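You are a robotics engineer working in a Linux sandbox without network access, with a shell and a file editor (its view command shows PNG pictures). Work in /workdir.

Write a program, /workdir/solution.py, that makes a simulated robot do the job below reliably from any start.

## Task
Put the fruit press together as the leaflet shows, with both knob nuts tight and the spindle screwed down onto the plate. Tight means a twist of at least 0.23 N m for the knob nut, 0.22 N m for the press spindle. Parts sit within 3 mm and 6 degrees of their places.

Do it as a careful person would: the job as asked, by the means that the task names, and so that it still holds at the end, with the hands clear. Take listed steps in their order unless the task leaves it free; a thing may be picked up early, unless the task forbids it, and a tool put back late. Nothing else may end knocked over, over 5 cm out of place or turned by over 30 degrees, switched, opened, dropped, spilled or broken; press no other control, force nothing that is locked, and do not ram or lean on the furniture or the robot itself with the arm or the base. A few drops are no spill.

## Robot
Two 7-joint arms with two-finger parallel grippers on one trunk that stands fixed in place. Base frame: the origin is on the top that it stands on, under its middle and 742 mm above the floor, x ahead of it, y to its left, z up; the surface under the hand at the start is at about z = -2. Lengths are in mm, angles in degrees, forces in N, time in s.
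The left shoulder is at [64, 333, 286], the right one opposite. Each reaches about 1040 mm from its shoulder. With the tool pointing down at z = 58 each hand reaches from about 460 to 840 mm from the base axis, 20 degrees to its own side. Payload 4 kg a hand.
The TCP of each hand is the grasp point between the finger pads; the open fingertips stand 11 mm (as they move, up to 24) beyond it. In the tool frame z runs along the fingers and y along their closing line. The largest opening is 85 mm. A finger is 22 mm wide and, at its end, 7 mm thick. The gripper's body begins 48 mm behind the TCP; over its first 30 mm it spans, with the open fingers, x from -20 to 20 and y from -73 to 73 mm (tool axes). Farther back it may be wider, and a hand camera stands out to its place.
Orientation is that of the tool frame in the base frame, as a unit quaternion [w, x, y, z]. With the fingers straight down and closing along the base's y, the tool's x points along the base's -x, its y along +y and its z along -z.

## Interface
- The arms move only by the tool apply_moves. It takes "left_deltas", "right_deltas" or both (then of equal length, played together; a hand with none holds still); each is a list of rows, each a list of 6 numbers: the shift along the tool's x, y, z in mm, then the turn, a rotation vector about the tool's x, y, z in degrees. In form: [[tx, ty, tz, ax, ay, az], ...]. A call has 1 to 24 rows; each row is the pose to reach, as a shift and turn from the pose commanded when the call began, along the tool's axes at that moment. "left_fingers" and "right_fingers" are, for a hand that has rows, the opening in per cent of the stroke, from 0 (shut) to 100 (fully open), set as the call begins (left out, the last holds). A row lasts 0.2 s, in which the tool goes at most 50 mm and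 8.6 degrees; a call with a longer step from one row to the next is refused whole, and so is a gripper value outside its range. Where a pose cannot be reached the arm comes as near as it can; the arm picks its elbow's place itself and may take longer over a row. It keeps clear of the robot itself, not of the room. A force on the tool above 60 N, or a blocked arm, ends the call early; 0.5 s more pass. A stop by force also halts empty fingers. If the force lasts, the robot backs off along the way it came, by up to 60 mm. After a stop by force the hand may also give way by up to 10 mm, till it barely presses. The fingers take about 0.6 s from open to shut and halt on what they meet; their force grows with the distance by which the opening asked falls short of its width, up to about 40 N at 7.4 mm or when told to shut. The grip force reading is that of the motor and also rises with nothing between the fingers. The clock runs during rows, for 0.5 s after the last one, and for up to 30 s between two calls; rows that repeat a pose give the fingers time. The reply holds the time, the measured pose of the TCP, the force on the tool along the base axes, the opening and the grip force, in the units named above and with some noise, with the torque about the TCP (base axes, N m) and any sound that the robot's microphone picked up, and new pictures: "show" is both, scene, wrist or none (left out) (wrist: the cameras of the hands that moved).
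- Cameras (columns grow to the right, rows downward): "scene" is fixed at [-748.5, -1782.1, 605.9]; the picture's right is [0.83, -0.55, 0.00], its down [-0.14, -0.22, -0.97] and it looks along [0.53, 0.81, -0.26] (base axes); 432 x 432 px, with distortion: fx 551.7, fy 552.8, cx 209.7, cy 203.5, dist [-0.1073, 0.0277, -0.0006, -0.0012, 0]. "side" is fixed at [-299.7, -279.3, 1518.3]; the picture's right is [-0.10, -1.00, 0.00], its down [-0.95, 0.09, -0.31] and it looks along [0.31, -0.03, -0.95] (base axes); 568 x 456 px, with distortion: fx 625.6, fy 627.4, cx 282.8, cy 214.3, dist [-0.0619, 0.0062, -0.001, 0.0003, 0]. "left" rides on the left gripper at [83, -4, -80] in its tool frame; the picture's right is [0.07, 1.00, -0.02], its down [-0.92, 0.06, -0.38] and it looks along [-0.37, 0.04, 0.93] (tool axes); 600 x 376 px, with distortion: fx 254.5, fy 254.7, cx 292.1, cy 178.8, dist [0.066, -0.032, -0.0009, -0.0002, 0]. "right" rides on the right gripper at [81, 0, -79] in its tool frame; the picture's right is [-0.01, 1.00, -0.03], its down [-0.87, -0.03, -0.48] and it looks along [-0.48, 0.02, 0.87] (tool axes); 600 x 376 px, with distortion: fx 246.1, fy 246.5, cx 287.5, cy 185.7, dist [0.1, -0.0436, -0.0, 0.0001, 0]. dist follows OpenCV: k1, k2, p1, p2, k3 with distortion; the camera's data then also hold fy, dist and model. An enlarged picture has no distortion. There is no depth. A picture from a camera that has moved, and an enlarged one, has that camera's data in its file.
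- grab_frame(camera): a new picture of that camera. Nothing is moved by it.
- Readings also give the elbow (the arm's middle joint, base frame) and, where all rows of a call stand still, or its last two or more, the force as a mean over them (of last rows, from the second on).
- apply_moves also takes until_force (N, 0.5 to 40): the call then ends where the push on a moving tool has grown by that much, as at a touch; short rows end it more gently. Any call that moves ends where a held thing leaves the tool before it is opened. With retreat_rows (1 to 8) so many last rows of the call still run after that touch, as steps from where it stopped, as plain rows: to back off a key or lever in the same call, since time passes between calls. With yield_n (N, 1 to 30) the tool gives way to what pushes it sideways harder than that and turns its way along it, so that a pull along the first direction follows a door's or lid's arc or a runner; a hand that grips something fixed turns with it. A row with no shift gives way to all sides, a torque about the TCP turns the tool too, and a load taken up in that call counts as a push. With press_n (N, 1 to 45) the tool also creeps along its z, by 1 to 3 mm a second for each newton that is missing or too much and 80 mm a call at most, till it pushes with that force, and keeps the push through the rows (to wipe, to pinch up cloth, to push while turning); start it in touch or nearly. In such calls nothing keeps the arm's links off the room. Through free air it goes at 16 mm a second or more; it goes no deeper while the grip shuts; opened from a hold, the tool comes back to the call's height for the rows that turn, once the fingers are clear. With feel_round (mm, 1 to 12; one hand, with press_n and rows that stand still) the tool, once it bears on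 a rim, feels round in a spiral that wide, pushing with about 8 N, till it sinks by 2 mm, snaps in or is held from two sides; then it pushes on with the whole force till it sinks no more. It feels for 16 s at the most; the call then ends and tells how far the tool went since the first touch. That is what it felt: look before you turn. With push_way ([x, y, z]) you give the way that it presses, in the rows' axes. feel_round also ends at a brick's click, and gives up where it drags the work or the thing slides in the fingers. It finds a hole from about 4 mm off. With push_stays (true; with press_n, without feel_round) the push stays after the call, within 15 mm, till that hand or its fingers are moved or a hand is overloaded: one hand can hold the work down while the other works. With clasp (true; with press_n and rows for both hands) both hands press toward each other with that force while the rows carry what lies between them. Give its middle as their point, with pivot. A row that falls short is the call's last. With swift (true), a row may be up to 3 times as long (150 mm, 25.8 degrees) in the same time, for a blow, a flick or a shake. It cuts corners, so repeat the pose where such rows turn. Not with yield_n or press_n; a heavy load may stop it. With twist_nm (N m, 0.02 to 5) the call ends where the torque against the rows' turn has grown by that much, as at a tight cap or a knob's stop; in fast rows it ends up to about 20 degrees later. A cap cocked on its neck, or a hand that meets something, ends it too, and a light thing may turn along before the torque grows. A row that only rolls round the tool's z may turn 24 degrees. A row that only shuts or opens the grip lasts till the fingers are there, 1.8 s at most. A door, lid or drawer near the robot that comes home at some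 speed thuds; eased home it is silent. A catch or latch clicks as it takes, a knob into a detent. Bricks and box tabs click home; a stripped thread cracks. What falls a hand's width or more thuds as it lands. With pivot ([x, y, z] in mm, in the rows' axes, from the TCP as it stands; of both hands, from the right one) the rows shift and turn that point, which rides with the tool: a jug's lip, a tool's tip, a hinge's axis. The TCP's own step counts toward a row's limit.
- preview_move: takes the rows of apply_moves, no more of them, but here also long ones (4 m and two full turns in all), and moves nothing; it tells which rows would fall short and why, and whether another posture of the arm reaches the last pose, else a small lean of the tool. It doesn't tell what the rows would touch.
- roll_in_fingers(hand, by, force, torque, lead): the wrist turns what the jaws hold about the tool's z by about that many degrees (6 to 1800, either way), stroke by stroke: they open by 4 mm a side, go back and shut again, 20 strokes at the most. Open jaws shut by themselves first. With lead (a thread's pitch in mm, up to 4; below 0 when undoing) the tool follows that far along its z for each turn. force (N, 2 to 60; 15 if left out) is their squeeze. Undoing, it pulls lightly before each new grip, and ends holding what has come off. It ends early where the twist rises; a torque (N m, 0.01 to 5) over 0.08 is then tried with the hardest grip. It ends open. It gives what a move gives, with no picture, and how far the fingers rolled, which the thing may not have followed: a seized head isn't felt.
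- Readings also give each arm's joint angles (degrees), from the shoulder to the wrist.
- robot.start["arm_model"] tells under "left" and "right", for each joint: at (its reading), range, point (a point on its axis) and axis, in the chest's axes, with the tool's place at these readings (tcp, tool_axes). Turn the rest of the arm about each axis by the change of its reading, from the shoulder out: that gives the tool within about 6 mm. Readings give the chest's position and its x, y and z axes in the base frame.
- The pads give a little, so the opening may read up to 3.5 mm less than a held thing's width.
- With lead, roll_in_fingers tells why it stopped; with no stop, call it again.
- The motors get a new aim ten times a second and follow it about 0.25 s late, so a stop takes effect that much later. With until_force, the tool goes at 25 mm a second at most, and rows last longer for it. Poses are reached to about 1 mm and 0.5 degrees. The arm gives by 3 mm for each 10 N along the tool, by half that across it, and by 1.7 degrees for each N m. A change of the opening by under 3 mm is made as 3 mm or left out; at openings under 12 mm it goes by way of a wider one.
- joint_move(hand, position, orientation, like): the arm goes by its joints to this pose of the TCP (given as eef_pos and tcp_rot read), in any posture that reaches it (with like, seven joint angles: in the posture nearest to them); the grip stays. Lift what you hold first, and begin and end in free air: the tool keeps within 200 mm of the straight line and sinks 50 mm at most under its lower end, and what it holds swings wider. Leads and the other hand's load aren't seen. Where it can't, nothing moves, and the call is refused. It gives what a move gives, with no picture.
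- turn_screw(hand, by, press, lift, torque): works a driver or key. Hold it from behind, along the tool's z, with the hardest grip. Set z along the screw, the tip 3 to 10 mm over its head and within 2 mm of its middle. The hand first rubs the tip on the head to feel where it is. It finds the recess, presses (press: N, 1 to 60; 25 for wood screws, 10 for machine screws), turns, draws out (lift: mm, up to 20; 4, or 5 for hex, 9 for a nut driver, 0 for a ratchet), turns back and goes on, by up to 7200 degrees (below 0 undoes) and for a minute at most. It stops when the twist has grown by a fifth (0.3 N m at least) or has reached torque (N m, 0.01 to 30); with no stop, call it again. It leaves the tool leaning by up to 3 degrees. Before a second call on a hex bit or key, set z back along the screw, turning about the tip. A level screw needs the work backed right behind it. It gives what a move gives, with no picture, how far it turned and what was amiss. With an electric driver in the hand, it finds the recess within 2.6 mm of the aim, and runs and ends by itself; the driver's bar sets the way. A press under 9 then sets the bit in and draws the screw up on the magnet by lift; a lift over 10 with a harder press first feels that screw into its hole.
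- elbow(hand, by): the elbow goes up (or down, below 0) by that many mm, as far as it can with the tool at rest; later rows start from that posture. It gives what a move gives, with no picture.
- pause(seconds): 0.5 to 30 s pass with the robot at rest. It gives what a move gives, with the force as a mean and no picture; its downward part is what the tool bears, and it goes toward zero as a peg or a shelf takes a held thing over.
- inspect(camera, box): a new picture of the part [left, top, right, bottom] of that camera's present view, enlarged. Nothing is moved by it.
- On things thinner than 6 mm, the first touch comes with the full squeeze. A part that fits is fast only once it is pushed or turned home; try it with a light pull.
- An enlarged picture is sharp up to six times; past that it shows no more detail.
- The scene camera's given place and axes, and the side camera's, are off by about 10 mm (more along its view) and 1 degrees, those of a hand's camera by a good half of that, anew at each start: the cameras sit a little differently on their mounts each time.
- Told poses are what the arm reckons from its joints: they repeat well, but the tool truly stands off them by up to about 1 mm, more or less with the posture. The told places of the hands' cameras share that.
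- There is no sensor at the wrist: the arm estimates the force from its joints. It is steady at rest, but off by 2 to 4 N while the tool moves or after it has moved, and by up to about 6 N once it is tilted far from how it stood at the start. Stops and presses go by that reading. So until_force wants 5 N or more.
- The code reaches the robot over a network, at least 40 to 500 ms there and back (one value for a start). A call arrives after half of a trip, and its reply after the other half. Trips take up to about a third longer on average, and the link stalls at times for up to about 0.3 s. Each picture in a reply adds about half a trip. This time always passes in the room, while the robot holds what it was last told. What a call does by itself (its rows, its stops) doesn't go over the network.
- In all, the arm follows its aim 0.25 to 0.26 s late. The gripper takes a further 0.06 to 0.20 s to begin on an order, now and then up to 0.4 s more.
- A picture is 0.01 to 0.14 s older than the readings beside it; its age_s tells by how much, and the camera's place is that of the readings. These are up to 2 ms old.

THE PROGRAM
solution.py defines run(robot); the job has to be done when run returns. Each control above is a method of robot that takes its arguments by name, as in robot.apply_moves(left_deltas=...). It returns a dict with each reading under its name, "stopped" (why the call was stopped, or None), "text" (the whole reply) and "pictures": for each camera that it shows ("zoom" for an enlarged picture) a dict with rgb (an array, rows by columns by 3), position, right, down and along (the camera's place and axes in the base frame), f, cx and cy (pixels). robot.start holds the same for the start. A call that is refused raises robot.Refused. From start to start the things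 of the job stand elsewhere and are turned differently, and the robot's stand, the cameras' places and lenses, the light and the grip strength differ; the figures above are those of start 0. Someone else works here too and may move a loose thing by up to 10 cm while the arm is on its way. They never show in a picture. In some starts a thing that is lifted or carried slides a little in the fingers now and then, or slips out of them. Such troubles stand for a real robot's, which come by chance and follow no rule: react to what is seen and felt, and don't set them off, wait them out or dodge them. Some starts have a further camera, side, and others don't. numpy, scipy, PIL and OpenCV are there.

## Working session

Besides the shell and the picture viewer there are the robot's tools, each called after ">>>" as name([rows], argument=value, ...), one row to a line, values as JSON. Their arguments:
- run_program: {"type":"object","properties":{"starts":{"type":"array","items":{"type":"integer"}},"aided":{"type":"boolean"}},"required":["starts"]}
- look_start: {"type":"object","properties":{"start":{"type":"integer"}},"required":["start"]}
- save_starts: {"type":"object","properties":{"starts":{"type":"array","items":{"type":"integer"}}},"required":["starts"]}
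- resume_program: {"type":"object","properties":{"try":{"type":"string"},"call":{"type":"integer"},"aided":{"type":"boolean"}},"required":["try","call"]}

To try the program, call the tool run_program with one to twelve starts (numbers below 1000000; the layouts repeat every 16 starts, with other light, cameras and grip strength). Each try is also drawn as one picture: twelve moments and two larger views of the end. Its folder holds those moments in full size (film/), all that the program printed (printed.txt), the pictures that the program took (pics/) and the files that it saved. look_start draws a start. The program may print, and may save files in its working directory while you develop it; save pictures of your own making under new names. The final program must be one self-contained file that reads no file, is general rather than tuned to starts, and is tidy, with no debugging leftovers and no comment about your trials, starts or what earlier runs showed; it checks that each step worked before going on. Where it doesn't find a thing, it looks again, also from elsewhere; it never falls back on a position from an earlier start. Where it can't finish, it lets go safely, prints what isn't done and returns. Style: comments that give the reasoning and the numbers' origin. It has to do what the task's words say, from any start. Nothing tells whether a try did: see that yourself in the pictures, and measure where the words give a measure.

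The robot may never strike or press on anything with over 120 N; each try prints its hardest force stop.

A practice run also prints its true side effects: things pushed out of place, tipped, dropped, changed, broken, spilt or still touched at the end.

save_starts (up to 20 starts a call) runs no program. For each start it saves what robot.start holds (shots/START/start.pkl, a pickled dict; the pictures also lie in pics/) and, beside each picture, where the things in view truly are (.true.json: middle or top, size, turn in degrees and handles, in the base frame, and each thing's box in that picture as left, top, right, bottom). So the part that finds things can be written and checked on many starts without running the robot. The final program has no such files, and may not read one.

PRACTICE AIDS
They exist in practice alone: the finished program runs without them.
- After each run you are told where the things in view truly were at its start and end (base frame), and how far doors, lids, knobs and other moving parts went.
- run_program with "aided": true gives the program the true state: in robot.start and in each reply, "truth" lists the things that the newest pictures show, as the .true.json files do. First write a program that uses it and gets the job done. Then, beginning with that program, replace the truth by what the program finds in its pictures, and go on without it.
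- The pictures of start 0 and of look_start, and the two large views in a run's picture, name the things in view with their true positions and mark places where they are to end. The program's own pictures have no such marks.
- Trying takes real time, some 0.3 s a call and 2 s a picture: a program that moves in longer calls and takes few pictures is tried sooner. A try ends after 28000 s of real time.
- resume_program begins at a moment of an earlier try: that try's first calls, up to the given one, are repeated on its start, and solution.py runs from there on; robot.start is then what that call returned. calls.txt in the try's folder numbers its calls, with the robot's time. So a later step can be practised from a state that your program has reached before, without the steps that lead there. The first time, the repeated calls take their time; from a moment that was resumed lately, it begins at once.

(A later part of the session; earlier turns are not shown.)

```bash
cd /workdir && cat src/90_job.py
```

```text
# ------------------------------------------------------------------------------ fitting

# A Place tells which arms may set a thing at a pose. On its way down the thing meets its
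# counterpart `gate` above that pose. A loose counterpart, the `guide`, is looked at again at the
# last moment. The fingers let go `short` above the pose, after a clockwise turn by `stroke`.
Place = namedtuple("Place", "arms pose gate guide short stroke", defaults=(0, None, 0, 0))
Plan = namedtuple("Plan", "cost arm grip goal")


class Fitter(Bench):
    """Takes things, sets them in and screws them tight."""

    HOVER = 70  # from this far above a grip the camera sees the thing between the fingers
    TOUCH = 12  # N; three times the error of the force reading
    TIGHT = 0.5  # N m; twice what is asked, as a single reading errs by up to 0.2

    def __init__(self, robot):
        super().__init__(robot)
        self.tried = Counter()

    @staticmethod
    def approach(thing, arm, grip):
        """Grips from much the same side count as one when it comes to trying another."""
        return thing, arm, round((thing.pose @ grip.pose).yaw / 60) % 6

    def plans(self, thing, place, ghosts=()):
        """All ways to take a thing and set it at a place, best first."""
        turns = range(0, 360, 360 // thing.symmetry if thing.symmetry and not place.stroke else 20)
        plans = []
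        for arm in place.arms:
            obstacles, known = self.obstacles(arm, thing), {}

            def setting(pose, opening):
                key = tuple(np.round(np.r_[pose.p, 100 * pose.R[:, 0]]))
                if key not in known:
                    known[key] = self.effort(arm, pose, opening, max(place.gate + 25, self.HOVER), [*obstacles, *ghosts])
                return known[key]
            for grip in thing.grips():
                start = thing.pose @ grip.pose
                taking = (self.effort(arm, start, grip.opening, max(thing.rise + 30, self.HOVER), obstacles) + grip.cost
                          + 4 * self.tried[self.approach(thing, arm, grip)] + 7 * self.arms.index(arm))
                for goal in map(place.pose.spun, turns if taking < np.inf else ()):
                    cost = taking + max(setting(goal.raised(place.short).spun(-angle) @ grip.pose, grip.opening)
                                        for angle in range(0, place.stroke + 1, 20))
                    if cost < np.inf:
                        spin = abs(arm.joints(goal.raised(place.short) @ grip.pose)[6] - arm.joints(start)[6])
                        plans.append(Plan(cost + spin / 200, arm, grip, goal))
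        return sorted(plans, key=lambda plan: plan.cost)

    def take(self, thing, plan):
        arm, grip = plan.arm, plan.grip
        self.tried[self.approach(thing, arm, grip)] += 1
        self.travel(arm, (thing.pose @ grip.pose).raised(self.HOVER), grip.opening)
        for reach, height in ((8, 38), (3, 0)):
            if not self.confirm(arm, thing, reach):
                self.refind(arm, thing)
                raise Trouble(f"the {thing.name} had to be looked for")
            arm.go((thing.pose @ grip.pose).raised(height), 5, until_force=self.TOUCH)
        arm.trim(thing.pose @ grip.pose, 0.8)
        arm.shut(thing, grip)
        arm.load, arm.grip, arm.hold, thing.stood = thing, grip, arm.pose.inverse() @ thing.pose, thing.pose
        arm.go(arm.aim.raised(thing.rise + 30), 10)
        self.confirm_hold(arm)

    def put(self, arm, place):
        """Sets the load in and lets go. If it catches on a rim, it is lifted and tried again,
        first as it is then seen, next a little to each side, and most of all along the line of sight."""
        thing, guide = arm.load, place.guide or Thing(Pose())
        seat = guide.pose.inverse() @ place.pose

        def above(height):
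            return (guide.pose @ seat).raised(height) @ arm.hold.inverse()
        self.travel(arm, above(place.gate + 25))
        self.confirm_hold(arm)
        for along, across in ((0, 0), (0, 0), (1.3, 0), (-1.3, 0), (0, 1), (0, -1), (2.6, 0), (-2.6, 0)):
            arm.go(above(place.gate + 4), 6)
            if place.guide:
                self.confirm(arm, guide)
            self.confirm_hold(arm)
            arm.trim(above(place.gate + 4).shifted(thing.play * turn(z=arm.aim.yaw) @ (along, across, 0)))
            if (self.catch if place.stroke else self.sink)(arm, place._replace(pose=guide.pose @ seat)):
                self.release(arm, arm.grip.opening)
                thing.pose = upright((*(guide.pose @ seat).p[:2], thing.pose.p[2] if place.stroke else
                                      (guide.pose @ seat).p[2]), thing.pose.yaw)
                return
        raise Trouble(f"the {thing.name} doesn't go in")

    def sink(self, arm, place):
        """Lowers the load till it bears on something; True if that is as deep as it should be."""
        def height():
            return arm.load.pose.p[2] - place.pose.p[2] - place.short
        arm.follow(arm.way(arm.aim.raised(-height() - 5), 3), until_force=self.TOUCH)
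        if height() < 4:
            self.confirm_hold(arm)  # it might have stayed on the rim while the fingers slid on
        return height() < 4

    def catch(self, arm, place):
        """Drops a thread into its lead-in and turns it under a light push; True if it then
        holds against a pull."""
        thing, start = arm.load, arm.aim
        push = dict(press_n=8, push_way=(-arm.aim.R[2]).tolist())
        arm.follow([arm.aim] * (10 + int(place.gate)), **push)
        if thing.pose.p[2] > place.pose.p[2] + max(place.gate / 2, 2.2):
            arm.go(start, 4)
            return False
        axis, step = Pose(place.pose.p), 20 if start.lean > 179.9 else 8
        turns = [axis.spun(-angle) @ axis.inverse() for angle in np.linspace(0, place.stroke, 2 + place.stroke // step)]
        arm.follow([about @ arm.aim for about in turns[1:]], **push)
        # The push has left the robot's aim about 3 mm too deep, so 8 mm up pull with some 15 N.
        depth = arm.pose.p[2]
        arm.follow([arm.aim.raised(z) for z in (2, 4, 6, 8, 8, 8)])
        if arm.pose.p[2] < depth + 2:
            return True
        arm.go(turns[-1] @ start, 4)
        arm.follow([about @ start for about in turns[::-1]])
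        return False

    def release(self, arm, opening):
        arm.load = None
        arm.set_fingers(opening)
        arm.go(arm.aim.raised(self.HOVER), 12)

    def stopovers(self, thing):
        """Places to set a thing down meanwhile. A stave stands only in the rack. The table is
        known to be bare only between the parts of the kit and right beside the thing."""
        if isinstance(thing, (Stave, Spindle)):
            seats = [other.stood for other in self.things if type(other) is type(thing)
                     and self.vacant(other.stood.p, *(t for t in self.things if type(t) is not type(thing)))]
            return [Place(self.arms, seat.spun(angle), thing.rise - 10) for seat in [thing.pose] + seats for angle in (0, 180)]
        grid = self.chart.points(self.table)[::8, ::8].reshape(-1, 3)
        grid = grid[(Delaunay(np.array(self.spread)[:, :2]).find_simplex(grid[:, :2]) >= 0)
                    | (np.linalg.norm(grid - thing.pose.p, axis=1) < 60)]
        options = []
        for yaw in range(0, 360 // thing.symmetry, 30) if thing.symmetry else [0]:
            cover = grid[:, None] + upright((0, 0, 0), yaw)(np.vstack([thing.rims() * (k, k, 0) for k in (0, 0.5, 1)])[::2])
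            room = np.min([other.distance(cover).min(1) for other in self.obstacles(self.arms[0], thing)], axis=0)
            worth = np.minimum(room, 40) - np.abs(np.linalg.norm(grid - self.arms[0].foot, axis=1) - 420) / 10
            options += [(worth[i], upright(grid[i], yaw)) for i in np.flatnonzero(room > 8)]
        return [Place(self.arms, pose) for _, pose in sorted(options, key=lambda option: -option[0])]

    def carry(self, thing, place):
        """Brings a thing to a place, by way of a stopover if no grip suits both ends."""
        plans = self.plans(thing, place)
        for stopover in () if plans else self.stopovers(thing):
            if self.plans(thing, stopover) and self.plans(type(thing)(stopover.pose, self.scale), place):
                self.carry(thing, stopover)
                plans = self.plans(thing, place)
                break
        if not plans:
            raise Trouble(f"no grip on the {thing.name} suits its place")
        self.take(thing, plans[0])
        self.put(plans[0].arm, place._replace(pose=plans[0].goal))
        return plans[0].arm

    def install(self, thing, place):
        """Brings a thing to its place, unless it is already there, and sees that it sits there."""
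        if np.linalg.norm((thing.pose.p - place.pose.p)[:2]) > 15:
            arm = self.carry(thing, place)
        else:
            arm, thing.pose = self.arms[0], upright(place.pose.p, thing.pose.yaw)
            self.travel(arm, self.lookouts(arm, thing.pose.p + thing.height * UP, 260)[0], STROKE)
        if not self.confirm(arm, thing, 4):
            raise Trouble(f"the {thing.name} isn't seen in its place")

    def tighten(self, thing, seat):
        """Screws a caught thread down to the height `seat` in half turns, and tight."""
        arm, pitch, idle = self.arms[0], thing.PITCH * self.scale, []
        grip = min(thing.grips(), key=lambda grip: (grip.cost, abs(grip.pose.yaw)))
        azimuth = bearing(thing.pose.p - arm.foot)
        for stroke in range(30):
            # Each stroke ends with the camera a quarter turn clockwise from the arm's plane.
            angle = 150 + wrap(thing.pose.yaw - azimuth - 60, 180) if thing.symmetry or stroke else 180
            thing.pose = upright(thing.pose.p, azimuth - 90 + angle)
            # A stop comes 0.25 s late, so the last stretch is turned slowly. Rolling makes the
            # elbow drift, and only rolling back at the same rate undoes that.
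            step = 22.5 if thing.pose.p[2] - pitch * angle / 360 > seat + 1.5 else 5
            if stroke == 0 or abs(arm.angles[2]) > 135:
                self.travel(arm, (thing.pose @ grip.pose).raised(38), grip.opening)
            else:
                arm.roll(30 - (thing.pose.yaw - arm.aim.yaw + 30) % 360, step)
            pose, seen = self.measure(arm, thing, (0, 0, 1.5, 0, 0, 3 * bool(thing.symmetry)), 4)
            if seen > self.SEEN:
                thing.pose = pose
            arm.go(thing.pose @ grip.pose, 6)
            idle.append(arm.torque[2])
            arm.shut(thing, grip)
            start = arm.pose.yaw
            tight = arm.roll(angle, step, pitch, twist_nm=0.4) and self.bites(arm, np.mean(idle))
            turned = (start - arm.pose.yaw + 30) % 360 - 30
            thing.pose = thing.pose.spun(-turned).raised(-pitch * turned / 360)
            if tight:
                self.release(arm, grip.opening)
                if thing.pose.p[2] > seat + 3:
                    raise Trouble(f"the {thing.name} is fast {thing.pose.p[2] - seat:.0f} mm above its seat")
                return
            arm.set_fingers(grip.opening)
            if thing.DUCK:
                arm.go(arm.aim.raised(thing.DUCK), 16)
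        raise Trouble(f"the {thing.name} doesn't come tight")

    def bites(self, arm, idle):
        """Turns on in small steps; True once the twist has come up to TIGHT."""
        for _ in range(10):
            arm.follow([arm.aim @ upright((0, 0, 0), 2)] * 2)
            if arm.torque[2] - idle > self.TIGHT:
                return True
        return False

    def back_off(self):
        """Puts back what a hand still holds, and brings the hands up into free air."""
        for arm in self.arms:
            if arm.load:
                arm.go(arm.aim.raised(30), 6)
                self.put(arm, Place([arm], arm.load.stood, arm.load.rise - 10))
            elif not arm.parked:
                arm.set_fingers(max(arm.opening + 8, 20))
                if arm.reaches(arm.aim.raised(self.HOVER)) and arm.aim.p[2] < 300:
                    arm.go(arm.aim.raised(self.HOVER), 12)

    def let_go(self):
        """Lowers what could not be put anywhere until it rests, so that it doesn't fall."""
        for arm in self.arms:
            if arm.load:
                arm.follow(arm.way(arm.aim.raised(self.table - arm.load.pose.p[2]), 5), until_force=self.TOUCH)
                self.release(arm, arm.grip.opening)


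# ------------------------------------------------------------------------------ the job

class Job(Fitter):
    """The leaflet's steps. Each may be called again after it has run into trouble."""

    # The slot at the tab comes first. Those next to the posts follow while there is still
    # room for the fingers beside them.
    SLOTS = (0, 90, 270, 180, 45, 315, 135, 225)

    def steps(self):
        return [("finding the parts", self.lay_out), ("the stave ring", self.set_ring),
                *[(f"stave {number + 1}", partial(self.set_stave, number)) for number in range(8)],
                ("the hoop", self.set_hoop), ("the plate", self.set_plate), ("the beam", self.set_beam),
                *[(f"knob nut {number + 1}", partial(self.set_nut, number)) for number in range(2)],
                ("the spindle", self.set_spindle)]

    def lay_out(self):
        self.survey()
        self.ring, self.beam, self.plate, self.hoop, rack, block = map(self.find, (Ring, Beam, Plate, Hoop, Rack, Block))
        self.staves = [Stave(rack.at(*seat), self.scale) for seat in Rack.SEATS]
        self.things += self.staves
        self.nuts = [self.find(Nut), self.find(Nut)]
        self.spindle = self.find(Spindle, lambda points: block.distance(points) < -32 * self.scale, 6)
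        self.spread = [thing.pose.p for thing in self.things[1:]]
        self.find_leaflet()
        self.gauge_posts()

    def gauge_posts(self):
        """The two studs fix the press's place far better than its outline does."""
        arm = self.arms[0]
        for pose in self.lookouts(arm, self.press.pose.p, 400):
            self.travel(arm, pose, STROKE)
            if self.confirm(arm, self.press, 8):
                break
        else:
            raise Trouble("the press base isn't where it seemed to be")
        self.studs = [Stud(self.press.at(0, y, Press.STUD), self.scale) for y in Press.POSTS]
        for stud in self.studs:
            if not self.pinpoint(stud, lambda yaw: Pose(stud.pose.p + 35 * UP, hand_axes(yaw))):
                raise Trouble("a post's stud isn't seen")
        first, second = (stud.pose.p for stud in self.studs)
        print('studs', first, second, np.linalg.norm(second - first) - np.ptp(Press.POSTS) * self.scale, self.table, self.scale)
        if abs(np.linalg.norm(second - first) - np.ptp(Press.POSTS) * self.scale) > 2.5:
            raise Trouble("the studs don't seem to be as far apart as the beam's holes")
        self.press.pose = upright((first + second) / 2 - Press.STUD * self.scale * UP, bearing(second - first) - 90)

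    def on_axis(self, z, gate, **more):
        """A place on the press's axis. Only the main arm has measured where that is."""
        return Place(self.arms[:1], self.press.at(z=z), gate * self.scale, **more)

    def slot(self, angle):
        pose = self.ring.at(*Ring.SLOTS * heading(angle)[:2], Ring.TOP - Stave.TENON, angle)
        return Place(self.arms, pose, Stave.TENON * self.scale, self.ring)

    def set_ring(self):
        self.install(self.ring, self.on_axis(Press.FLOOR, Press.RIM - Press.FLOOR))
        self.sort_staves()

    def sort_staves(self):
        """Shares the staves out to the slots so that the wrists have the easiest time."""
        ghosts = [Stave(self.slot(angle).pose, self.scale) for angle in self.SLOTS]
        costs = [[min([plan.cost for plan in self.plans(stave, self.slot(angle), ghosts[:number])], default=500 - 20 * number)
                  for stave in self.staves] for number, angle in enumerate(self.SLOTS)]
        self.staves = [self.staves[index] for index in linear_sum_assignment(costs)[1]]

    def set_stave(self, number):
        self.install(self.staves[number], self.slot(self.SLOTS[number]))

    def overlook(self, point, distance):
        """Brings the main arm's camera straight above a point."""
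        arm = self.arms[0]
        poses = [arm.facing(point, distance, yaw) for yaw in range(0, 360, 15)]
        poses = [pose for pose in poses if self.effort(arm, pose, STROKE, 0, self.obstacles(arm)) < np.inf]
        if not poses:
            raise Trouble("the hand can't look down into the press")
        self.travel(arm, min(poses, key=lambda pose: arm.strain(pose) + abs(arm.joints(pose)[6] - arm.angles[6]) / 50), STROKE)

    def set_hoop(self):
        """The inner finger meets the staves' tops when the hoop has only just passed their
        bevels. It is let go there, and pressed the rest of the way, harder if need be."""
        arm, hoop, seat = self.arms[0], self.hoop, self.ring.at(z=Ring.TOP + Stave.SHOULDER - Stave.TENON)
        if np.linalg.norm((hoop.pose.p - seat.p)[:2]) > 20:
            self.carry(hoop, Place(self.arms, seat, (Stave.TOP - Stave.SHOULDER) * self.scale, self.ring, 27 * self.scale))
        # It sways with the staves, which can lean by some 4 degrees in their slots.
        sways = np.array([(0, 0, z, *lean) for z in (0, -7, -14, -21) for lean in [0 * UP] + [3.5 * heading(a) for a in self.SLOTS]])
        for force in (16, 16, 26, 26, 38, 38):
            self.overlook(seat.p, 240)
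            hoop.pose = seat.raised(22)
            hoop.pose, seen = self.measure(arm, hoop, (1, 1, 6, 2, 2, 0), 6, self.ring.at(z=Ring.TOP), sways)
            if seen < self.SEEN:
                raise Trouble("the hoop isn't seen round the staves")
            off = hoop.pose.p - seat.p
            print('hoop', round(seen, 2), off)
            if np.linalg.norm(off[:2]) < 1.6 and abs(off[2]) < 1.8:
                return
            self.press_hoop(arm, seat, force)
        raise Trouble("the hoop doesn't settle on the staves' shoulders")

    def press_hoop(self, arm, seat, force):
        """Where the hoop binds on a stave, its weight makes that stave lean in. So the
        fingertips press on the rim astride the stave it has moved away from, and draw it back."""
        off = self.hoop.pose.p - seat.p
        side = self.ring.pose.yaw + 45 * round((bearing(-off) - self.ring.pose.yaw) / 45)
        opening, outward = 34 * self.scale + 5, heading(side)
        # From 54.5 outward, the fingertips cover the rim and miss the corners of the next staves.
        tips = seat.p + (54.5 * self.scale + 11) * outward + (self.hoop.height + fingertip(opening)) * UP
        goal = min((Pose(tips, hand_axes(side + half)) for half in (0, 180)),
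                   key=lambda pose: arm.strain(pose) + arm.strain(pose.raised(self.HOVER)))
        shift = ((off @ outward) * outward + off * (1, 1, 0)) / 2  # a stave follows only partly sideways
        self.travel(arm, goal.shifted(shift).raised(self.HOVER), opening)
        arm.go(goal.shifted(shift).raised(max(off[2], 5) + 12), 12)
        arm.follow([arm.aim] * 16, press_n=force)
        print('pressed', side - self.ring.pose.yaw, arm.pose.p - goal.p, arm.force)
        arm.follow(arm.way(arm.aim.shifted(-off * (1, 1, 0)), 1) + [arm.aim.shifted(-off * (1, 1, 0))] * 3, press_n=force)
        print('dragged', arm.pose.p - goal.p, arm.force)
        for _ in range(2):
            arm.follow(arm.way(goal.raised(self.HOVER), 10))

    def set_plate(self):
        """The plate has play in the basket, so it is set again until it is under the spindle."""
        arm, place = self.arms[0], self.on_axis(Press.FLOOR + Ring.TOP, Stave.TOP - Stave.TENON)
        for _ in range(4):
            if np.linalg.norm((self.plate.pose.p - place.pose.p)[:2]) < 15:
                self.plate.pose = Pose((*self.plate.pose.p[:2], place.pose.p[2]))
                seen = self.pinpoint(self.plate, partial(arm.facing, place.pose.p, 300))
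                print('plate', seen, self.plate.pose.p - place.pose.p)
                if seen and np.linalg.norm((self.plate.pose.p - place.pose.p)[:2]) < 1.7:
                    return
            self.carry(self.plate, place)
        raise Trouble("the plate doesn't stay in the basket's middle")

    def set_beam(self):
        self.install(self.beam, self.on_axis(Press.SHOULDER, Press.STUD - Press.SHOULDER))

    def screw(self, thing, mouth, seat):
        """Starts a thread at its mouth, unless it is already there, and runs it down to a seat."""
        lead_in = thing.LEAD_IN * self.scale
        if np.linalg.norm((thing.pose.p - mouth.p)[:2]) > 1 or thing.pose.p[2] < seat.p[2] - 10:
            self.carry(thing, Place(self.arms[:1], mouth.raised(-lead_in), lead_in, stroke=180))
        self.tighten(thing, seat.p[2])

    def set_nut(self, number):
        self.screw(self.nuts[number], self.studs[number].pose, self.press.at(z=Press.SHOULDER + Beam.TOP))

    def set_spindle(self):
        self.screw(self.spindle, self.press.at(z=Press.SHOULDER + Beam.BUSH),
                   self.press.at(z=Press.FLOOR + Ring.TOP + Plate.TOP))

    def work(self, name, step, tries=6):
        """Tries a step until it has worked; False if it never does."""
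        for number in range(tries):
            try:
                if number:
                    self.back_off()
                step()
                return True
            except (Trouble, self.robot.Refused) as trouble:
                print(f"Trouble with {name}: {trouble}")
        return False


def run(robot):
    job = Job(robot)
    steps = job.steps()
    while steps and job.work(*steps[0]):
        del steps[0]
    if not job.work("clearing the hands", job.back_off, 1):
        job.work("letting go", job.let_go, 1)
    print("Not done: " + ", ".join(name for name, _ in steps) if steps else "The press is put together and tight.")
```

```bash
cd /workdir && cat src/70_arm.py src/80_bench.py
```

```text
# ------------------------------------------------------------------------------ the arms

class Arm:
    """One arm, always used with its elbow up, in the plane of shoulder and wrist."""

    UPPER, FORE, HAND = 420.8, 314.3, 309.5  # between the joints' points in arm_model

    def __init__(self, robot, name):
        self.robot, self.name, self.side = robot, name, 1 if name == "left" else -1
        self.foot = np.array(robot.start["arm_model"][name]["point"][0]) * (1, 1, 0)
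        self.shoulder = self.foot + 286 * UP
        self.mount, self.parked = Pose(), False
        self.load = self.grip = self.hold = None  # what it carries, how, and where in the tool's frame
        self.read(robot.start)
        self.aim = self.pose  # rows count from the pose last commanded
        self.first = View(robot.start["pictures"][name], self.mount, self.pose)

    def read(self, reply):
        w, x, y, z = reply[self.name + "_tcp_rot"]
        self.pose = Pose(reply[self.name + "_eef_pos"], Rotation.from_quat([x, y, z, w]).as_matrix())
        self.opening = reply[self.name + "_opening"]
        self.angles = np.array(reply[self.name + "_joint angles"])
        self.force, self.torque = np.array(reply[self.name + "_ft_force"]), np.array(reply[self.name + "_torque"])
        if self.load:
            self.load.pose = self.pose @ self.hold

    def note(self, reply, aim):
        """Takes in the reply to a move toward `aim`. Returns why it stopped early, or None."""
        self.read(reply)
        self.aim = aim if aim and not reply["stopped"] else self.pose
        if self.load and ("left the tool" in reply["text"] or self.opening < self.grip.width - 7):
            load, self.load = self.load, None
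            load.pose = upright((*load.pose.p[:2], load.stood.p[2]), load.pose.yaw)
            raise Trouble(f"the {load.name} slipped out of the fingers")
        return reply["stopped"]

    # Kinematics. The right arm is the left one's mirror image.

    def joints(self, pose):
        """The joint angles for a pose, or None where the arm is too short."""
        wrist = pose.p - self.HAND * pose.R[:, 2] - self.shoulder
        bend = (wrist @ wrist - self.UPPER ** 2 - self.FORE ** 2) / (2 * self.UPPER * self.FORE)
        if abs(bend) > 1:
            return None
        bend = np.arccos(bend)
        lift = np.arctan2(np.hypot(wrist[0], wrist[1]), wrist[2]) - np.arctan2(
            self.FORE * np.sin(bend), self.UPPER + self.FORE * np.cos(bend))
        rest = (turn(z=bearing(wrist)) @ turn(y=np.degrees(lift + bend))).T @ pose.R
        angles = np.degrees([-np.arctan2(wrist[1], wrist[0]), lift, 0, bend, np.arctan2(rest[1, 2], rest[0, 2]),
                             np.arccos(np.clip(rest[2, 2], -1, 1)), np.arctan2(-rest[2, 1], rest[2, 0])])
        angles[::2] *= self.side
        return angles

    def links(self, angles):
        """The elbow, the wrist and the tool's pose at these joint angles."""
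        swing, twist, roll, spin = angles[::2] * self.side
        upper = turn(z=-swing) @ turn(y=angles[1])
        fore = upper @ turn(z=twist) @ turn(y=angles[3])
        tool = fore @ turn(z=roll) @ turn(y=angles[5]) @ turn(z=spin + 180)
        elbow = self.shoulder + self.UPPER * upper[:, 2]
        wrist = elbow + self.FORE * fore[:, 2]
        return elbow, wrist, Pose(wrist + self.HAND * tool[:, 2], tool)

    def reaches(self, pose):
        """Whether elbow and wrist are within their ranges at a pose."""
        q = self.joints(pose)
        return q is not None and 3 < q[3] < 145 and q[5] < 117

    def strain(self, pose):
        """Grows toward the joints' ends and toward a straight elbow or wrist; infinite there."""
        q = self.joints(pose)
        if q is None:
            return np.inf
        room = np.array([150 - abs(q[0]), q[3] - 14, 144 - q[3], 115 - abs(q[4]), q[5] - 8, 115 - q[5], 168 - abs(q[6])])
        return np.inf if room.min() <= 0 else (12 / (room + 3)).sum()

    def spheres(self, pose, opening):
        """Hand and forearm at a pose, as centres and radii."""
        elbow, wrist, _ = self.links(self.joints(pose))
        hand, forearm = np.vstack([finger_spheres(round(opening)), PALM]), np.array(beads(wrist, elbow, 50))
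        return np.vstack([pose(hand[:, :3]), forearm[:, :3]]), np.r_[hand[:, 3], forearm[:, 3]]

    # Moves

    def rows(self, poses):
        """Poses as rows from the aim; their turns run on smoothly past half a turn."""
        rows, last = [], np.zeros(3)
        for pose in poses:
            step = self.aim.inverse() @ pose
            vector = turn_vector(step.R)
            last = min((vector + whole * unit(vector) for whole in (0, -360, 360)), key=lambda v: np.linalg.norm(v - last))
            rows.append(np.r_[step.p, last].tolist())
        return rows

    def way(self, goal, step=45.0, start=None):
        """A straight way in steps that keep under the rows' limits."""
        start = start or self.aim
        change = start.inverse() @ goal
        vector = turn_vector(change.R)
        rolls = np.abs(np.r_[change.p, vector[:2]]).max() < 1e-6
        count = 1 + int(max(np.linalg.norm(change.p) / step, np.linalg.norm(vector) / (23 if rolls else 8)))
        return [start @ Pose(change.p * share, turn(*vector * share)) for share in np.arange(1, count + 1) / count]

    def follow(self, poses, opening=None, **options):
        """Plays poses as rows. Returns why the robot stopped early, or None."""
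        if opening is not None:
            options[self.name + "_fingers"] = float(np.clip(100 * opening / STROKE, 0, 100))
        for first in range(0, len(poses), 24):
            part = poses[first:first + 24]
            reply = self.robot.apply_moves(**{self.name + "_deltas": self.rows(part)}, **options)
            if self.note(reply, None if "press_n" in options else part[-1]):
                return reply["stopped"]
        return None

    def roll(self, angle, step, pitch=0.0, **options):
        """Turns about the tool's own axis, following a thread of that pitch."""
        angles = np.linspace(0, angle, 1 + int(np.ceil(abs(angle) / step)))[1:]
        return self.follow([self.aim @ upright(pitch * a / 360 * UP, a) for a in angles], **options)

    def go(self, goal, step=45.0, **options):
        """A straight move through free air."""
        stopped = self.follow(self.way(goal, step) + [goal], **options)
        if not stopped and np.linalg.norm(self.pose.p - goal.p) > 2.5:
            self.aim = self.pose  # a stop or a press has left the robot's aim off its pose
            stopped = self.follow(self.way(goal, step) + [goal], **options)
        if stopped or np.linalg.norm(self.pose.p - goal.p) > 4:
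            self.aim = self.pose
            raise Trouble(f"the {self.name} hand did not arrive ({stopped or 'out of reach'})")

    def trim(self, goal, within=0.4):
        """Takes out what friction in the joints has left of the way to a goal. Tiny moves
        stick, but coming down again from a little higher repeats the same error."""
        point = self.hold.p if self.load else np.zeros(3)
        for _ in range(5):
            miss, skew = goal(point) - self.pose(point), turn_vector(goal.R @ self.pose.R.T)[2]
            if np.linalg.norm(miss[:2]) < within and abs(skew) < within:
                break
            aim = self.aim.shifted(0.7 * miss).spun(0.7 * skew)
            self.follow([aim.raised(z) for z in (5, 8, 5.3, 2.7, 0, 0)])

    def set_fingers(self, opening):
        self.follow([self.aim] * 4, opening)

    def shut(self, thing, grip):
        """The pads give, so the opening may read up to 3.5 mm under the width."""
        self.set_fingers(0)
        if not -4.5 < self.opening - grip.width < 2.5:
            raise Trouble(f"the fingers shut to {self.opening} mm, which doesn't suit the {thing.name}")

    def swing(self, goal):
        """Moves joint by joint, which unlike rows doesn't let the elbow drift aside. Arcs of
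        at most 80 degrees keep within the 200 mm from the straight line that are allowed."""
        start, end = self.angles, self.joints(goal)
        stages = [(self.links(q)[2], q) for q in np.linspace(start, end, 2 + int(abs(end[0] - start[0]) / 80))[1:-1]]
        for pose, angles in stages + [(goal, end)]:
            x, y, z, w = Rotation.from_matrix(pose.R).as_quat()
            stopped = self.note(self.robot.joint_move(hand=self.name, position=pose.p.tolist(),
                                                      orientation=[w, x, y, z], like=angles.tolist()), pose)
            if stopped:
                raise Trouble(f"the {self.name} arm was stopped ({stopped})")

    def station(self, azimuth, spin=0.0, reach=312.0, z=400.0, tilt=0.0):
        """A lookout high over the table. At 312 mm the upper arm stands upright."""
        return Pose(self.foot + reach * heading(azimuth) + z * UP, hand_axes(azimuth + spin, tilt))

    def facing(self, point, distance, yaw, slant=0.0):
        """The pose from which the camera looks down on a point, 15 degrees off the tool's
        axis: that is near the picture's middle, yet clear of the fingers."""
        axes, eye = hand_axes(yaw, 15 + slant), self.first.tool.inverse()(self.first.eye.p)
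        return Pose(point - axes @ (eye + distance * turn(y=-15)[:, 2]), axes)

    def park(self):
        """Stands up like a candle, which leaves the whole table to the other arm."""
        if not self.parked:
            self.swing(self.links(np.array([0, 0, 0, 20.0, 0, 30, 0]))[2])
            self.parked = True

    def unpark(self):
        if self.parked:
            self.swing(self.station(0))
            self.parked = False

    # Pictures

    def calibrate(self, views):
        """Finds how the camera truly sits on the hand, and corrects the views."""
        def adopt(mount):
            self.mount = mount
            for view in views + [self.first]:
                view.eye = view.told @ mount
        adopt(calibrate(views)[0])
        adopt(self.mount.shifted(-self.first.told.R.T @ self.first.tool.R @ fingertip_offset(views)))

    def look(self):
        return View(self.robot.grab_frame(camera=self.name)["pictures"][self.name], self.mount, self.pose)

    def zoom(self, points, margin):
        """An enlarged picture of points and `margin` mm around them."""
        around = np.vstack([points + margin * heading(a) for a in range(0, 360, 45)])
        pixels = self.first.project((self.first.tool @ self.pose.inverse())(around))
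        low = np.clip(pixels.min(0), 0, self.first.size - 50)
        high = np.clip(pixels.max(0), low + 50, self.first.size)
        reply = self.robot.inspect(camera=self.name, box=np.r_[low, high].tolist())
        return View(reply["pictures"]["zoom"], self.mount, self.pose)


def look_from(stations):
    """Moves arms together, each to its pose in `stations`, and returns a view from each."""
    ways = {arm: arm.way(pose) for arm, pose in stations.items()}
    count = max(map(len, ways.values())) + 2  # the picture may be older than the readings
    rows = {arm.name + "_deltas": arm.rows(way + way[-1:] * (count - len(way))) for arm, way in ways.items()}
    reply = next(iter(stations)).robot.apply_moves(show="wrist", **rows)
    for arm, pose in stations.items():
        arm.note(reply, pose)
    return {arm: View(reply["pictures"][arm.name], arm.mount, arm.pose) for arm in stations}


# ------------------------------------------------------------------------------ the bench

class Bench:
    """What stands where, how to see it, and how to get a hand there."""

    SEEN = 0.42  # chance edges support up to a third of an outline, its own ones over half

    def __init__(self, robot):
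        self.robot = robot
        self.arms = [Arm(robot, "left"), Arm(robot, "right")]
        self.things, self.spread = [], []  # all that is known; the places where the kit was laid out
        self.table, self.scale = 0.0, 1.0

    # Finding things

    def sweep(self, azimuths, spins, nod=True):
        """Views all round from one lookout for each arm. Nodding gives them other slants."""
        turning = {arm: -arm.side if arm.angles[6] > 0 else arm.side for arm in azimuths}
        for arm, azimuth in azimuths.items():
            arm.swing(arm.station(azimuth, spins[0] * turning[arm]))
        shots = []
        for spin in spins:
            for shape in ((), (380, 400, -20), (240, 370, 25), ()) if nod and spin == 0 else ((),):
                shots.append(look_from({arm: arm.station(azimuth, spin * turning[arm], *shape)
                                        for arm, azimuth in azimuths.items()}))
        return shots

    def survey(self):
        """Looks over the table, calibrates both cameras and finds the scale and the press."""
        self.things = [Pole(Pose())]
        left, right = sorted(self.arms, key=lambda arm: arm.name)
        for arm in self.arms:
            arm.unpark()
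        look_from({arm: arm.aim.raised(max(0, 330 - arm.pose.p[2])) for arm in self.arms})
        spins = (140, 70, 0, -70, -140)
        shots = self.sweep({right: 0, left: -55}, spins) + self.sweep({left: 0, right: 55}, spins)
        for arm in self.arms:
            arm.calibrate([shot[arm] for shot in shots])
        views = [view for shot in shots for view in shot.values()]
        press = Press(Chart(views, (0, -650), (750, 650)).seek(Press.pattern, -4, 0.96, range(0, 360, 3))[0][1], 0.96)
        # The arm next to the press does most of the work, and the kit lies all round it.
        self.arms.sort(key=lambda arm: np.linalg.norm(press.pose.p - arm.foot))
        main, helper = self.arms
        helper.swing(helper.station(0, -helper.side * helper.angles[6]))
        helper.park()
        views += [shot[main] for shot in self.sweep({main: 55 * main.side}, (100, 0, -100), nod=False)]
        self.chart = Chart(views, (-160, -950), (900, 950))
        self.gauge(views)
        self.press = self.find(Press)

    def gauge(self, views):
        """The table's height and the kit's scale, from the white ring, which shows best."""
        disc = np.vstack([arc(0 * UP, 74, BRIGHT, count=80), arc(0 * UP, 41, DARK, count=50)])
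        _, top, scale = max(((*self.chart.seek(disc, z, scale, [0])[0], scale) for z in np.arange(9.0, 36, 4)
                             for scale in np.arange(0.88, 1.09, 0.025)), key=lambda found: found[0])
        _, pose = self.chart.seek(Ring.pattern, top.p[2] - Ring.TOP * scale, scale, range(0, 360, 6))[0]
        near = sorted((view for view in views if view.contains(view.project(pose.p), 20)),
                      key=lambda view: np.linalg.norm(view.eye.p - pose.p))[:14]
        x, _ = settle(lambda x, view: moved(Ring.face, pose @ upright(x[:3], x[3]), scale + x[4]),
                      near, (3, 3, 3, 3, 0.02), 8, 0.6)
        self.table, self.scale = pose.p[2] + x[2], scale + x[4]

    def vacant(self, points, *without):
        """Whether points are away from the middles of all things known so far."""
        return np.all([np.linalg.norm((points - thing.pose.p)[..., :2], axis=-1) > 28
                       for thing in self.things if thing not in without], axis=0)

    def find(self, kind, where=None, lift=0.0):
        """Adds the best match of a kind in the survey."""
        yaws = np.arange(0, 360 / kind.symmetry, 3) if kind.symmetry else [0]
        _, pose = self.chart.seek(kind.pattern, self.table + lift * self.scale, self.scale, yaws, 1, where or self.vacant)[0]
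        self.things.append(kind(pose, self.scale))
        return self.things[-1]

    def find_leaflet(self):
        """It stands behind the press and faces it, and it has a size of its own."""
        def behind(points):
            p = self.press.pose.inverse()(points)
            return (np.abs(p[..., 0] - 300) < 110) & (np.abs(p[..., 1]) < 250)
        yaws = self.press.pose.yaw + np.arange(-24, 25, 2)
        _, pose, size = max(((*self.chart.seek(Leaflet.pattern, self.table, size, yaws, 1, behind)[0], size)
                             for size in (0.94, 0.98, 1.02)), key=lambda found: found[0])
        self.things.append(Leaflet(pose, size))

    def visible(self, arm, view, thing):
        """The samples of a thing's outline that neither the fingers nor other things hide."""
        eye = view.eye.p
        outline = moved(thing.outline(thing.pose.inverse()(eye) / thing.scale), thing.pose, thing.scale)
        sight, spheres = outline[:, :3] - eye, finger_spheres(round(arm.opening))
        centres = view.tool(spheres[:, :3]) - eye
        share = np.clip(sight @ centres.T / (sight ** 2).sum(1, keepdims=True), 0, 1)
        shown = (np.linalg.norm(share[..., None] * sight[:, None] - centres, axis=-1) > spheres[:, 3]).all(1)
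        along = outline[:, None, :3] - unit(sight)[:, None] * np.arange(4, 170, 4)[:, None]
        for other in self.things:
            if other is not thing and other.distance(thing.pose.p) < 200:
                hit = (other.distance(along, solid_below=False) < -0.5) & (along[..., 2] < eye[2])
                shown &= ~hit.any(1)
        return outline[shown & view.contains(view.project(outline[:, :3]), 4)]

    def measure(self, arm, thing, spread, reach, frame=None, guesses=np.zeros((1, 6))):
        """Fits a thing's outline to a close picture. Returns its pose and the share that is seen.

        The fit starts from each of the `guesses` and has the leeway `spread`, both in mm and
        degrees along and about the axes of `frame`."""
        frame = frame or thing.pose

        def change(x):
            return frame @ Pose(x[:3], turn(*x[3:])) @ frame.inverse()
        view = arm.zoom(np.vstack([(change(guess) @ thing.pose)(thing.rims()) for guess in guesses]), reach + 3)
        outline, fits = self.visible(arm, view, thing), [(thing.pose, 0.0)]
        for guess in guesses if len(outline) >= 15 else ():
            x, (support,) = settle(lambda x, _: moved(outline, change(guess + x)), [view], spread, reach)
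            fits.append((change(guess + x) @ thing.pose, weakest(view, moved(outline, change(guess + x)), support)))
        return max(fits, key=lambda fit: fit[1])

    def confirm(self, arm, thing, reach=3.0):
        """Updates a standing thing's pose from a close picture; False if it isn't there."""
        spread = (reach / 2, reach / 2, 0.5, 0, 0, reach / 2 if thing.symmetry else 0)
        pose, seen = self.measure(arm, thing, spread, reach)
        if seen > self.SEEN:
            thing.pose = pose
        return seen > self.SEEN

    def confirm_hold(self, arm):
        """Updates where the load sits in the fingers; False if it isn't seen there.

        One picture tells little about distance, so a small shift is put down to sliding
        downward and swinging. Only if that doesn't explain the picture is the search widened."""
        thing, pads = arm.load, upright(arm.pose((0, 0, fingertip(arm.opening) - 10)), arm.pose.yaw)
        slid = [(x, 0, z, 0, swing * thing.swivel, 0) for x in (0, -4, 4) for z in (0, -5, -10) for swing in (0, -2, 2)]
        for sideways, guesses in ((0.25, slid[:1]), (1.0, slid)):
            pose, seen = self.measure(arm, thing, (sideways, 1, 2, thing.sag, thing.swivel, 0.5), 4, pads, np.array(guesses))
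            if seen > self.SEEN:
                arm.hold, thing.pose = arm.pose.inverse() @ pose, pose
                return True
        return False

    def pinpoint(self, thing, stance):
        """Updates a round thing's place from two opposite sides, so that what is left of the
        camera's error cancels; False if it isn't seen. stance(yaw) gives the hand's pose."""
        arm = self.arms[0]
        costs = np.array([self.effort(arm, stance(yaw), STROKE, 0, self.obstacles(arm)) for yaw in range(0, 360, 15)])
        costs = costs[:12] + costs[12:]
        if costs.min() == np.inf:
            raise Trouble(f"the hand can't look at the {thing.name} from two sides")
        sights = {}
        for pose, sign in sorted(((stance(15 * costs.argmin() + 90 + 90 * sign), sign) for sign in (-1, 1)),
                                 key=lambda side: abs(arm.joints(side[0])[6] - arm.angles[6])):
            self.travel(arm, pose, STROKE)
            view = arm.zoom(thing.pose(thing.rims()), 10)
            sights[view] = self.visible(arm, view, thing), sign
        if min(len(outline) for outline, _ in sights.values()) < 15:
            return False

        def trace(x, view):
            outline, sign = sights[view]
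            return moved(outline, Pose(x[:3] + sign * np.r_[x[3:], 0]))
        x, supports = settle(trace, list(sights), (2, 2, 2, 0.4, 0.4), 5)
        seen = np.mean([weakest(view, trace(x, view), support) for view, support in zip(sights, supports)])
        if seen > self.SEEN:
            thing.pose = thing.pose.shifted(x[:3])
        return seen > self.SEEN

    def lookouts(self, arm, point, distance=360):
        """The easiest pose from which to look down on a point, and the easiest on another side."""
        obstacles = self.obstacles(arm)
        poses = [(self.effort(arm, pose, STROKE, 0, obstacles) + abs(slant) / 5, pose)
                 for yaw, slant in product(range(0, 360, 20), range(-45, 31, 15))
                 for pose in [arm.facing(point, distance, yaw, slant)]]
        poses = [pose for cost, pose in sorted(poses, key=lambda option: option[0]) if cost < np.inf]
        return poses[:1] + [pose for pose in poses if abs(wrap(pose.yaw - poses[0].yaw)) > 75][:1]

    def spot(self, arm, thing):
        """Searches the hand camera's present picture for a thing, and checks the best matches
        in close pictures. A holder and all that stands in it may have moved as one."""
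        view = arm.look()
        middle = view.eye.p + view.eye.R[:, 2] * (self.table - view.eye.p[2]) / view.eye.R[2, 2]
        chart = Chart([view], middle - 330, middle + 330)
        groups = [([other for other in self.things if holder.distance(other.pose.p) < 0], range(-48, 49, 4))
                  for holder in self.things if isinstance(holder, (Rack, Block)) and holder.distance(thing.pose.p) < 0]
        groups.append(([thing], np.arange(0, 360 / thing.symmetry, 4) if thing.symmetry else [0]))
        for group, yaws in groups:
            was, origin = [member.pose for member in group], Pose(group[0].pose.p).inverse()
            pattern = np.vstack([moved(member.pattern, origin @ member.pose, member.scale) for member in group])
            for score, pose in chart.seek(pattern, self.table, 1.0, yaws, 2, lambda points: self.vacant(points, *group)):
                for member, old in zip(group, was):
                    member.pose = pose @ origin @ old
                if score > 0.1 and self.confirm(arm, thing, 8):
                    return True
            for member, old in zip(group, was):
                member.pose = old
        return False

    def refind(self, arm, thing):
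        """Looks for a thing from above its last place, then from above the rest of the kit."""
        searched = []
        for point in sorted([thing.pose.p, *self.spread], key=lambda p: np.linalg.norm(p - thing.pose.p)):
            if all(np.linalg.norm(point - other) > 150 for other in searched):
                for pose in self.lookouts(arm, point)[:1 if searched else 2]:
                    self.travel(arm, pose, STROKE)
                    if self.spot(arm, thing):
                        return
                searched.append(point)
                arm = self.arms[0]
        raise Trouble(f"the {thing.name} is nowhere to be seen")

    # Keeping clear

    def obstacles(self, arm, *without):
        robot = [(Column if other is arm else ParkedArm)(Pose(other.foot)) for other in self.arms]
        return [thing for thing in self.things if thing is not arm.load and thing not in without] + robot

    def gaps(self, arm, pose, opening, obstacles):
        """How far hand, forearm and load would be from each obstacle, and last from the table."""
        centres, radii = arm.spheres(pose, opening)
        if arm.load:
            rims = (pose @ arm.hold)(arm.load.rims())
            centres, radii = np.vstack([centres, rims]), np.r_[radii, np.zeros(len(rims))]
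        low = centres[:, 2] - radii
        gaps = []
        for thing in obstacles:
            near = (low < thing.pose.p[2] + thing.height + 40) & (
                np.linalg.norm((centres - thing.pose.p)[:, :2], axis=1) < radii + thing.radius + 40)
            gaps.append((thing.distance(centres[near]) - radii[near]).min() if near.any() else 40)
        return np.minimum(gaps + [low.min() - self.table], 40)

    def effort(self, arm, pose, opening, rise, obstacles):
        """How awkward it is to come down on a pose from `rise` above; infinite if impossible."""
        strain = max(arm.strain(pose), arm.strain(pose.raised(rise)))
        if strain == np.inf:
            return strain
        gaps = self.gaps(arm, pose, opening, obstacles)
        return np.inf if gaps.min() < 1 else strain + (20 / gaps[:-1] - 0.5).sum()

    def travel(self, arm, goal, opening=None):
        """Up, across and down to a goal in free air, on the lowest way that stays clear."""
        for other in self.arms:
            if other is not arm and not other.parked:
                self.travel(other, other.station(0))
                other.park()
        arm.unpark()
        obstacles = self.obstacles(arm)

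        def lifted(pose, height, pull):
            """The pose at that height, drawn toward the lookout circle till the arm can hold it."""
            home = arm.station(bearing(pose.p - arm.foot), z=pose.p[2]).p - pose.p
            for share in np.linspace(pull, 1, 20):
                higher = pose.shifted(share * home).raised(max(0, height - pose.p[2]))
                if arm.strain(higher) < max(2.5, arm.strain(pose) + 0.1):
                    break
            return higher

        def room(poses, opening):
            if not all(map(arm.reaches, poses)):
                return -np.inf
            return min(self.gaps(arm, pose, opening, obstacles).min() for pose in poses)

        # 170 mm passes over the crate, the funnel and whatever else isn't charted. The swing
        # across is less exact than the straight legs, so it keeps 25 mm off.
        hang = arm.pose.p[2] - arm.load.pose.p[2] if arm.load else 24
        before, after = arm.opening, arm.opening if opening is None else opening
        ends, best = np.minimum([room([arm.aim], before), room([goal], after)], 20) - 1, (-np.inf,)
        for pull, extra in product((0, 0.5, 1), range(0, 181, 30)):
            first, last = (lifted(pose, self.table + 170 + hang + extra, pull) for pose in (arm.aim, goal))
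            if room([first, last], before) == -np.inf:
                continue
            a, b = arm.joints(first) + arm.angles - arm.joints(arm.aim), arm.joints(last)
            across = [arm.links(q)[2] for q in np.linspace(a, b, 2 + int(np.abs((b - a) * (3, 3, 3, 3, 1, 1, 1)).max() / 6))]
            gaps = np.array([room(arm.way(first, 20), before), room(arm.way(goal, 20, last), after), room(across, before)])
            lack = np.minimum(gaps - np.r_[ends, 25], 0).sum()
            if (gaps > np.r_[np.minimum(ends, 0), 8]).all() and lack > best[0] + 2:
                best = lack, first, last
            if best[0] > -2:
                break
        if best[0] == -np.inf:
            raise Trouble(f"the {arm.name} hand has no clear way")
        _, first, last = best
        if np.linalg.norm(first.p - arm.aim.p) > 1:
            arm.go(first, 30)
        arm.swing(last)
        arm.go(goal, 14, opening=opening)  # slow enough for a force stop to end under 120 N
```

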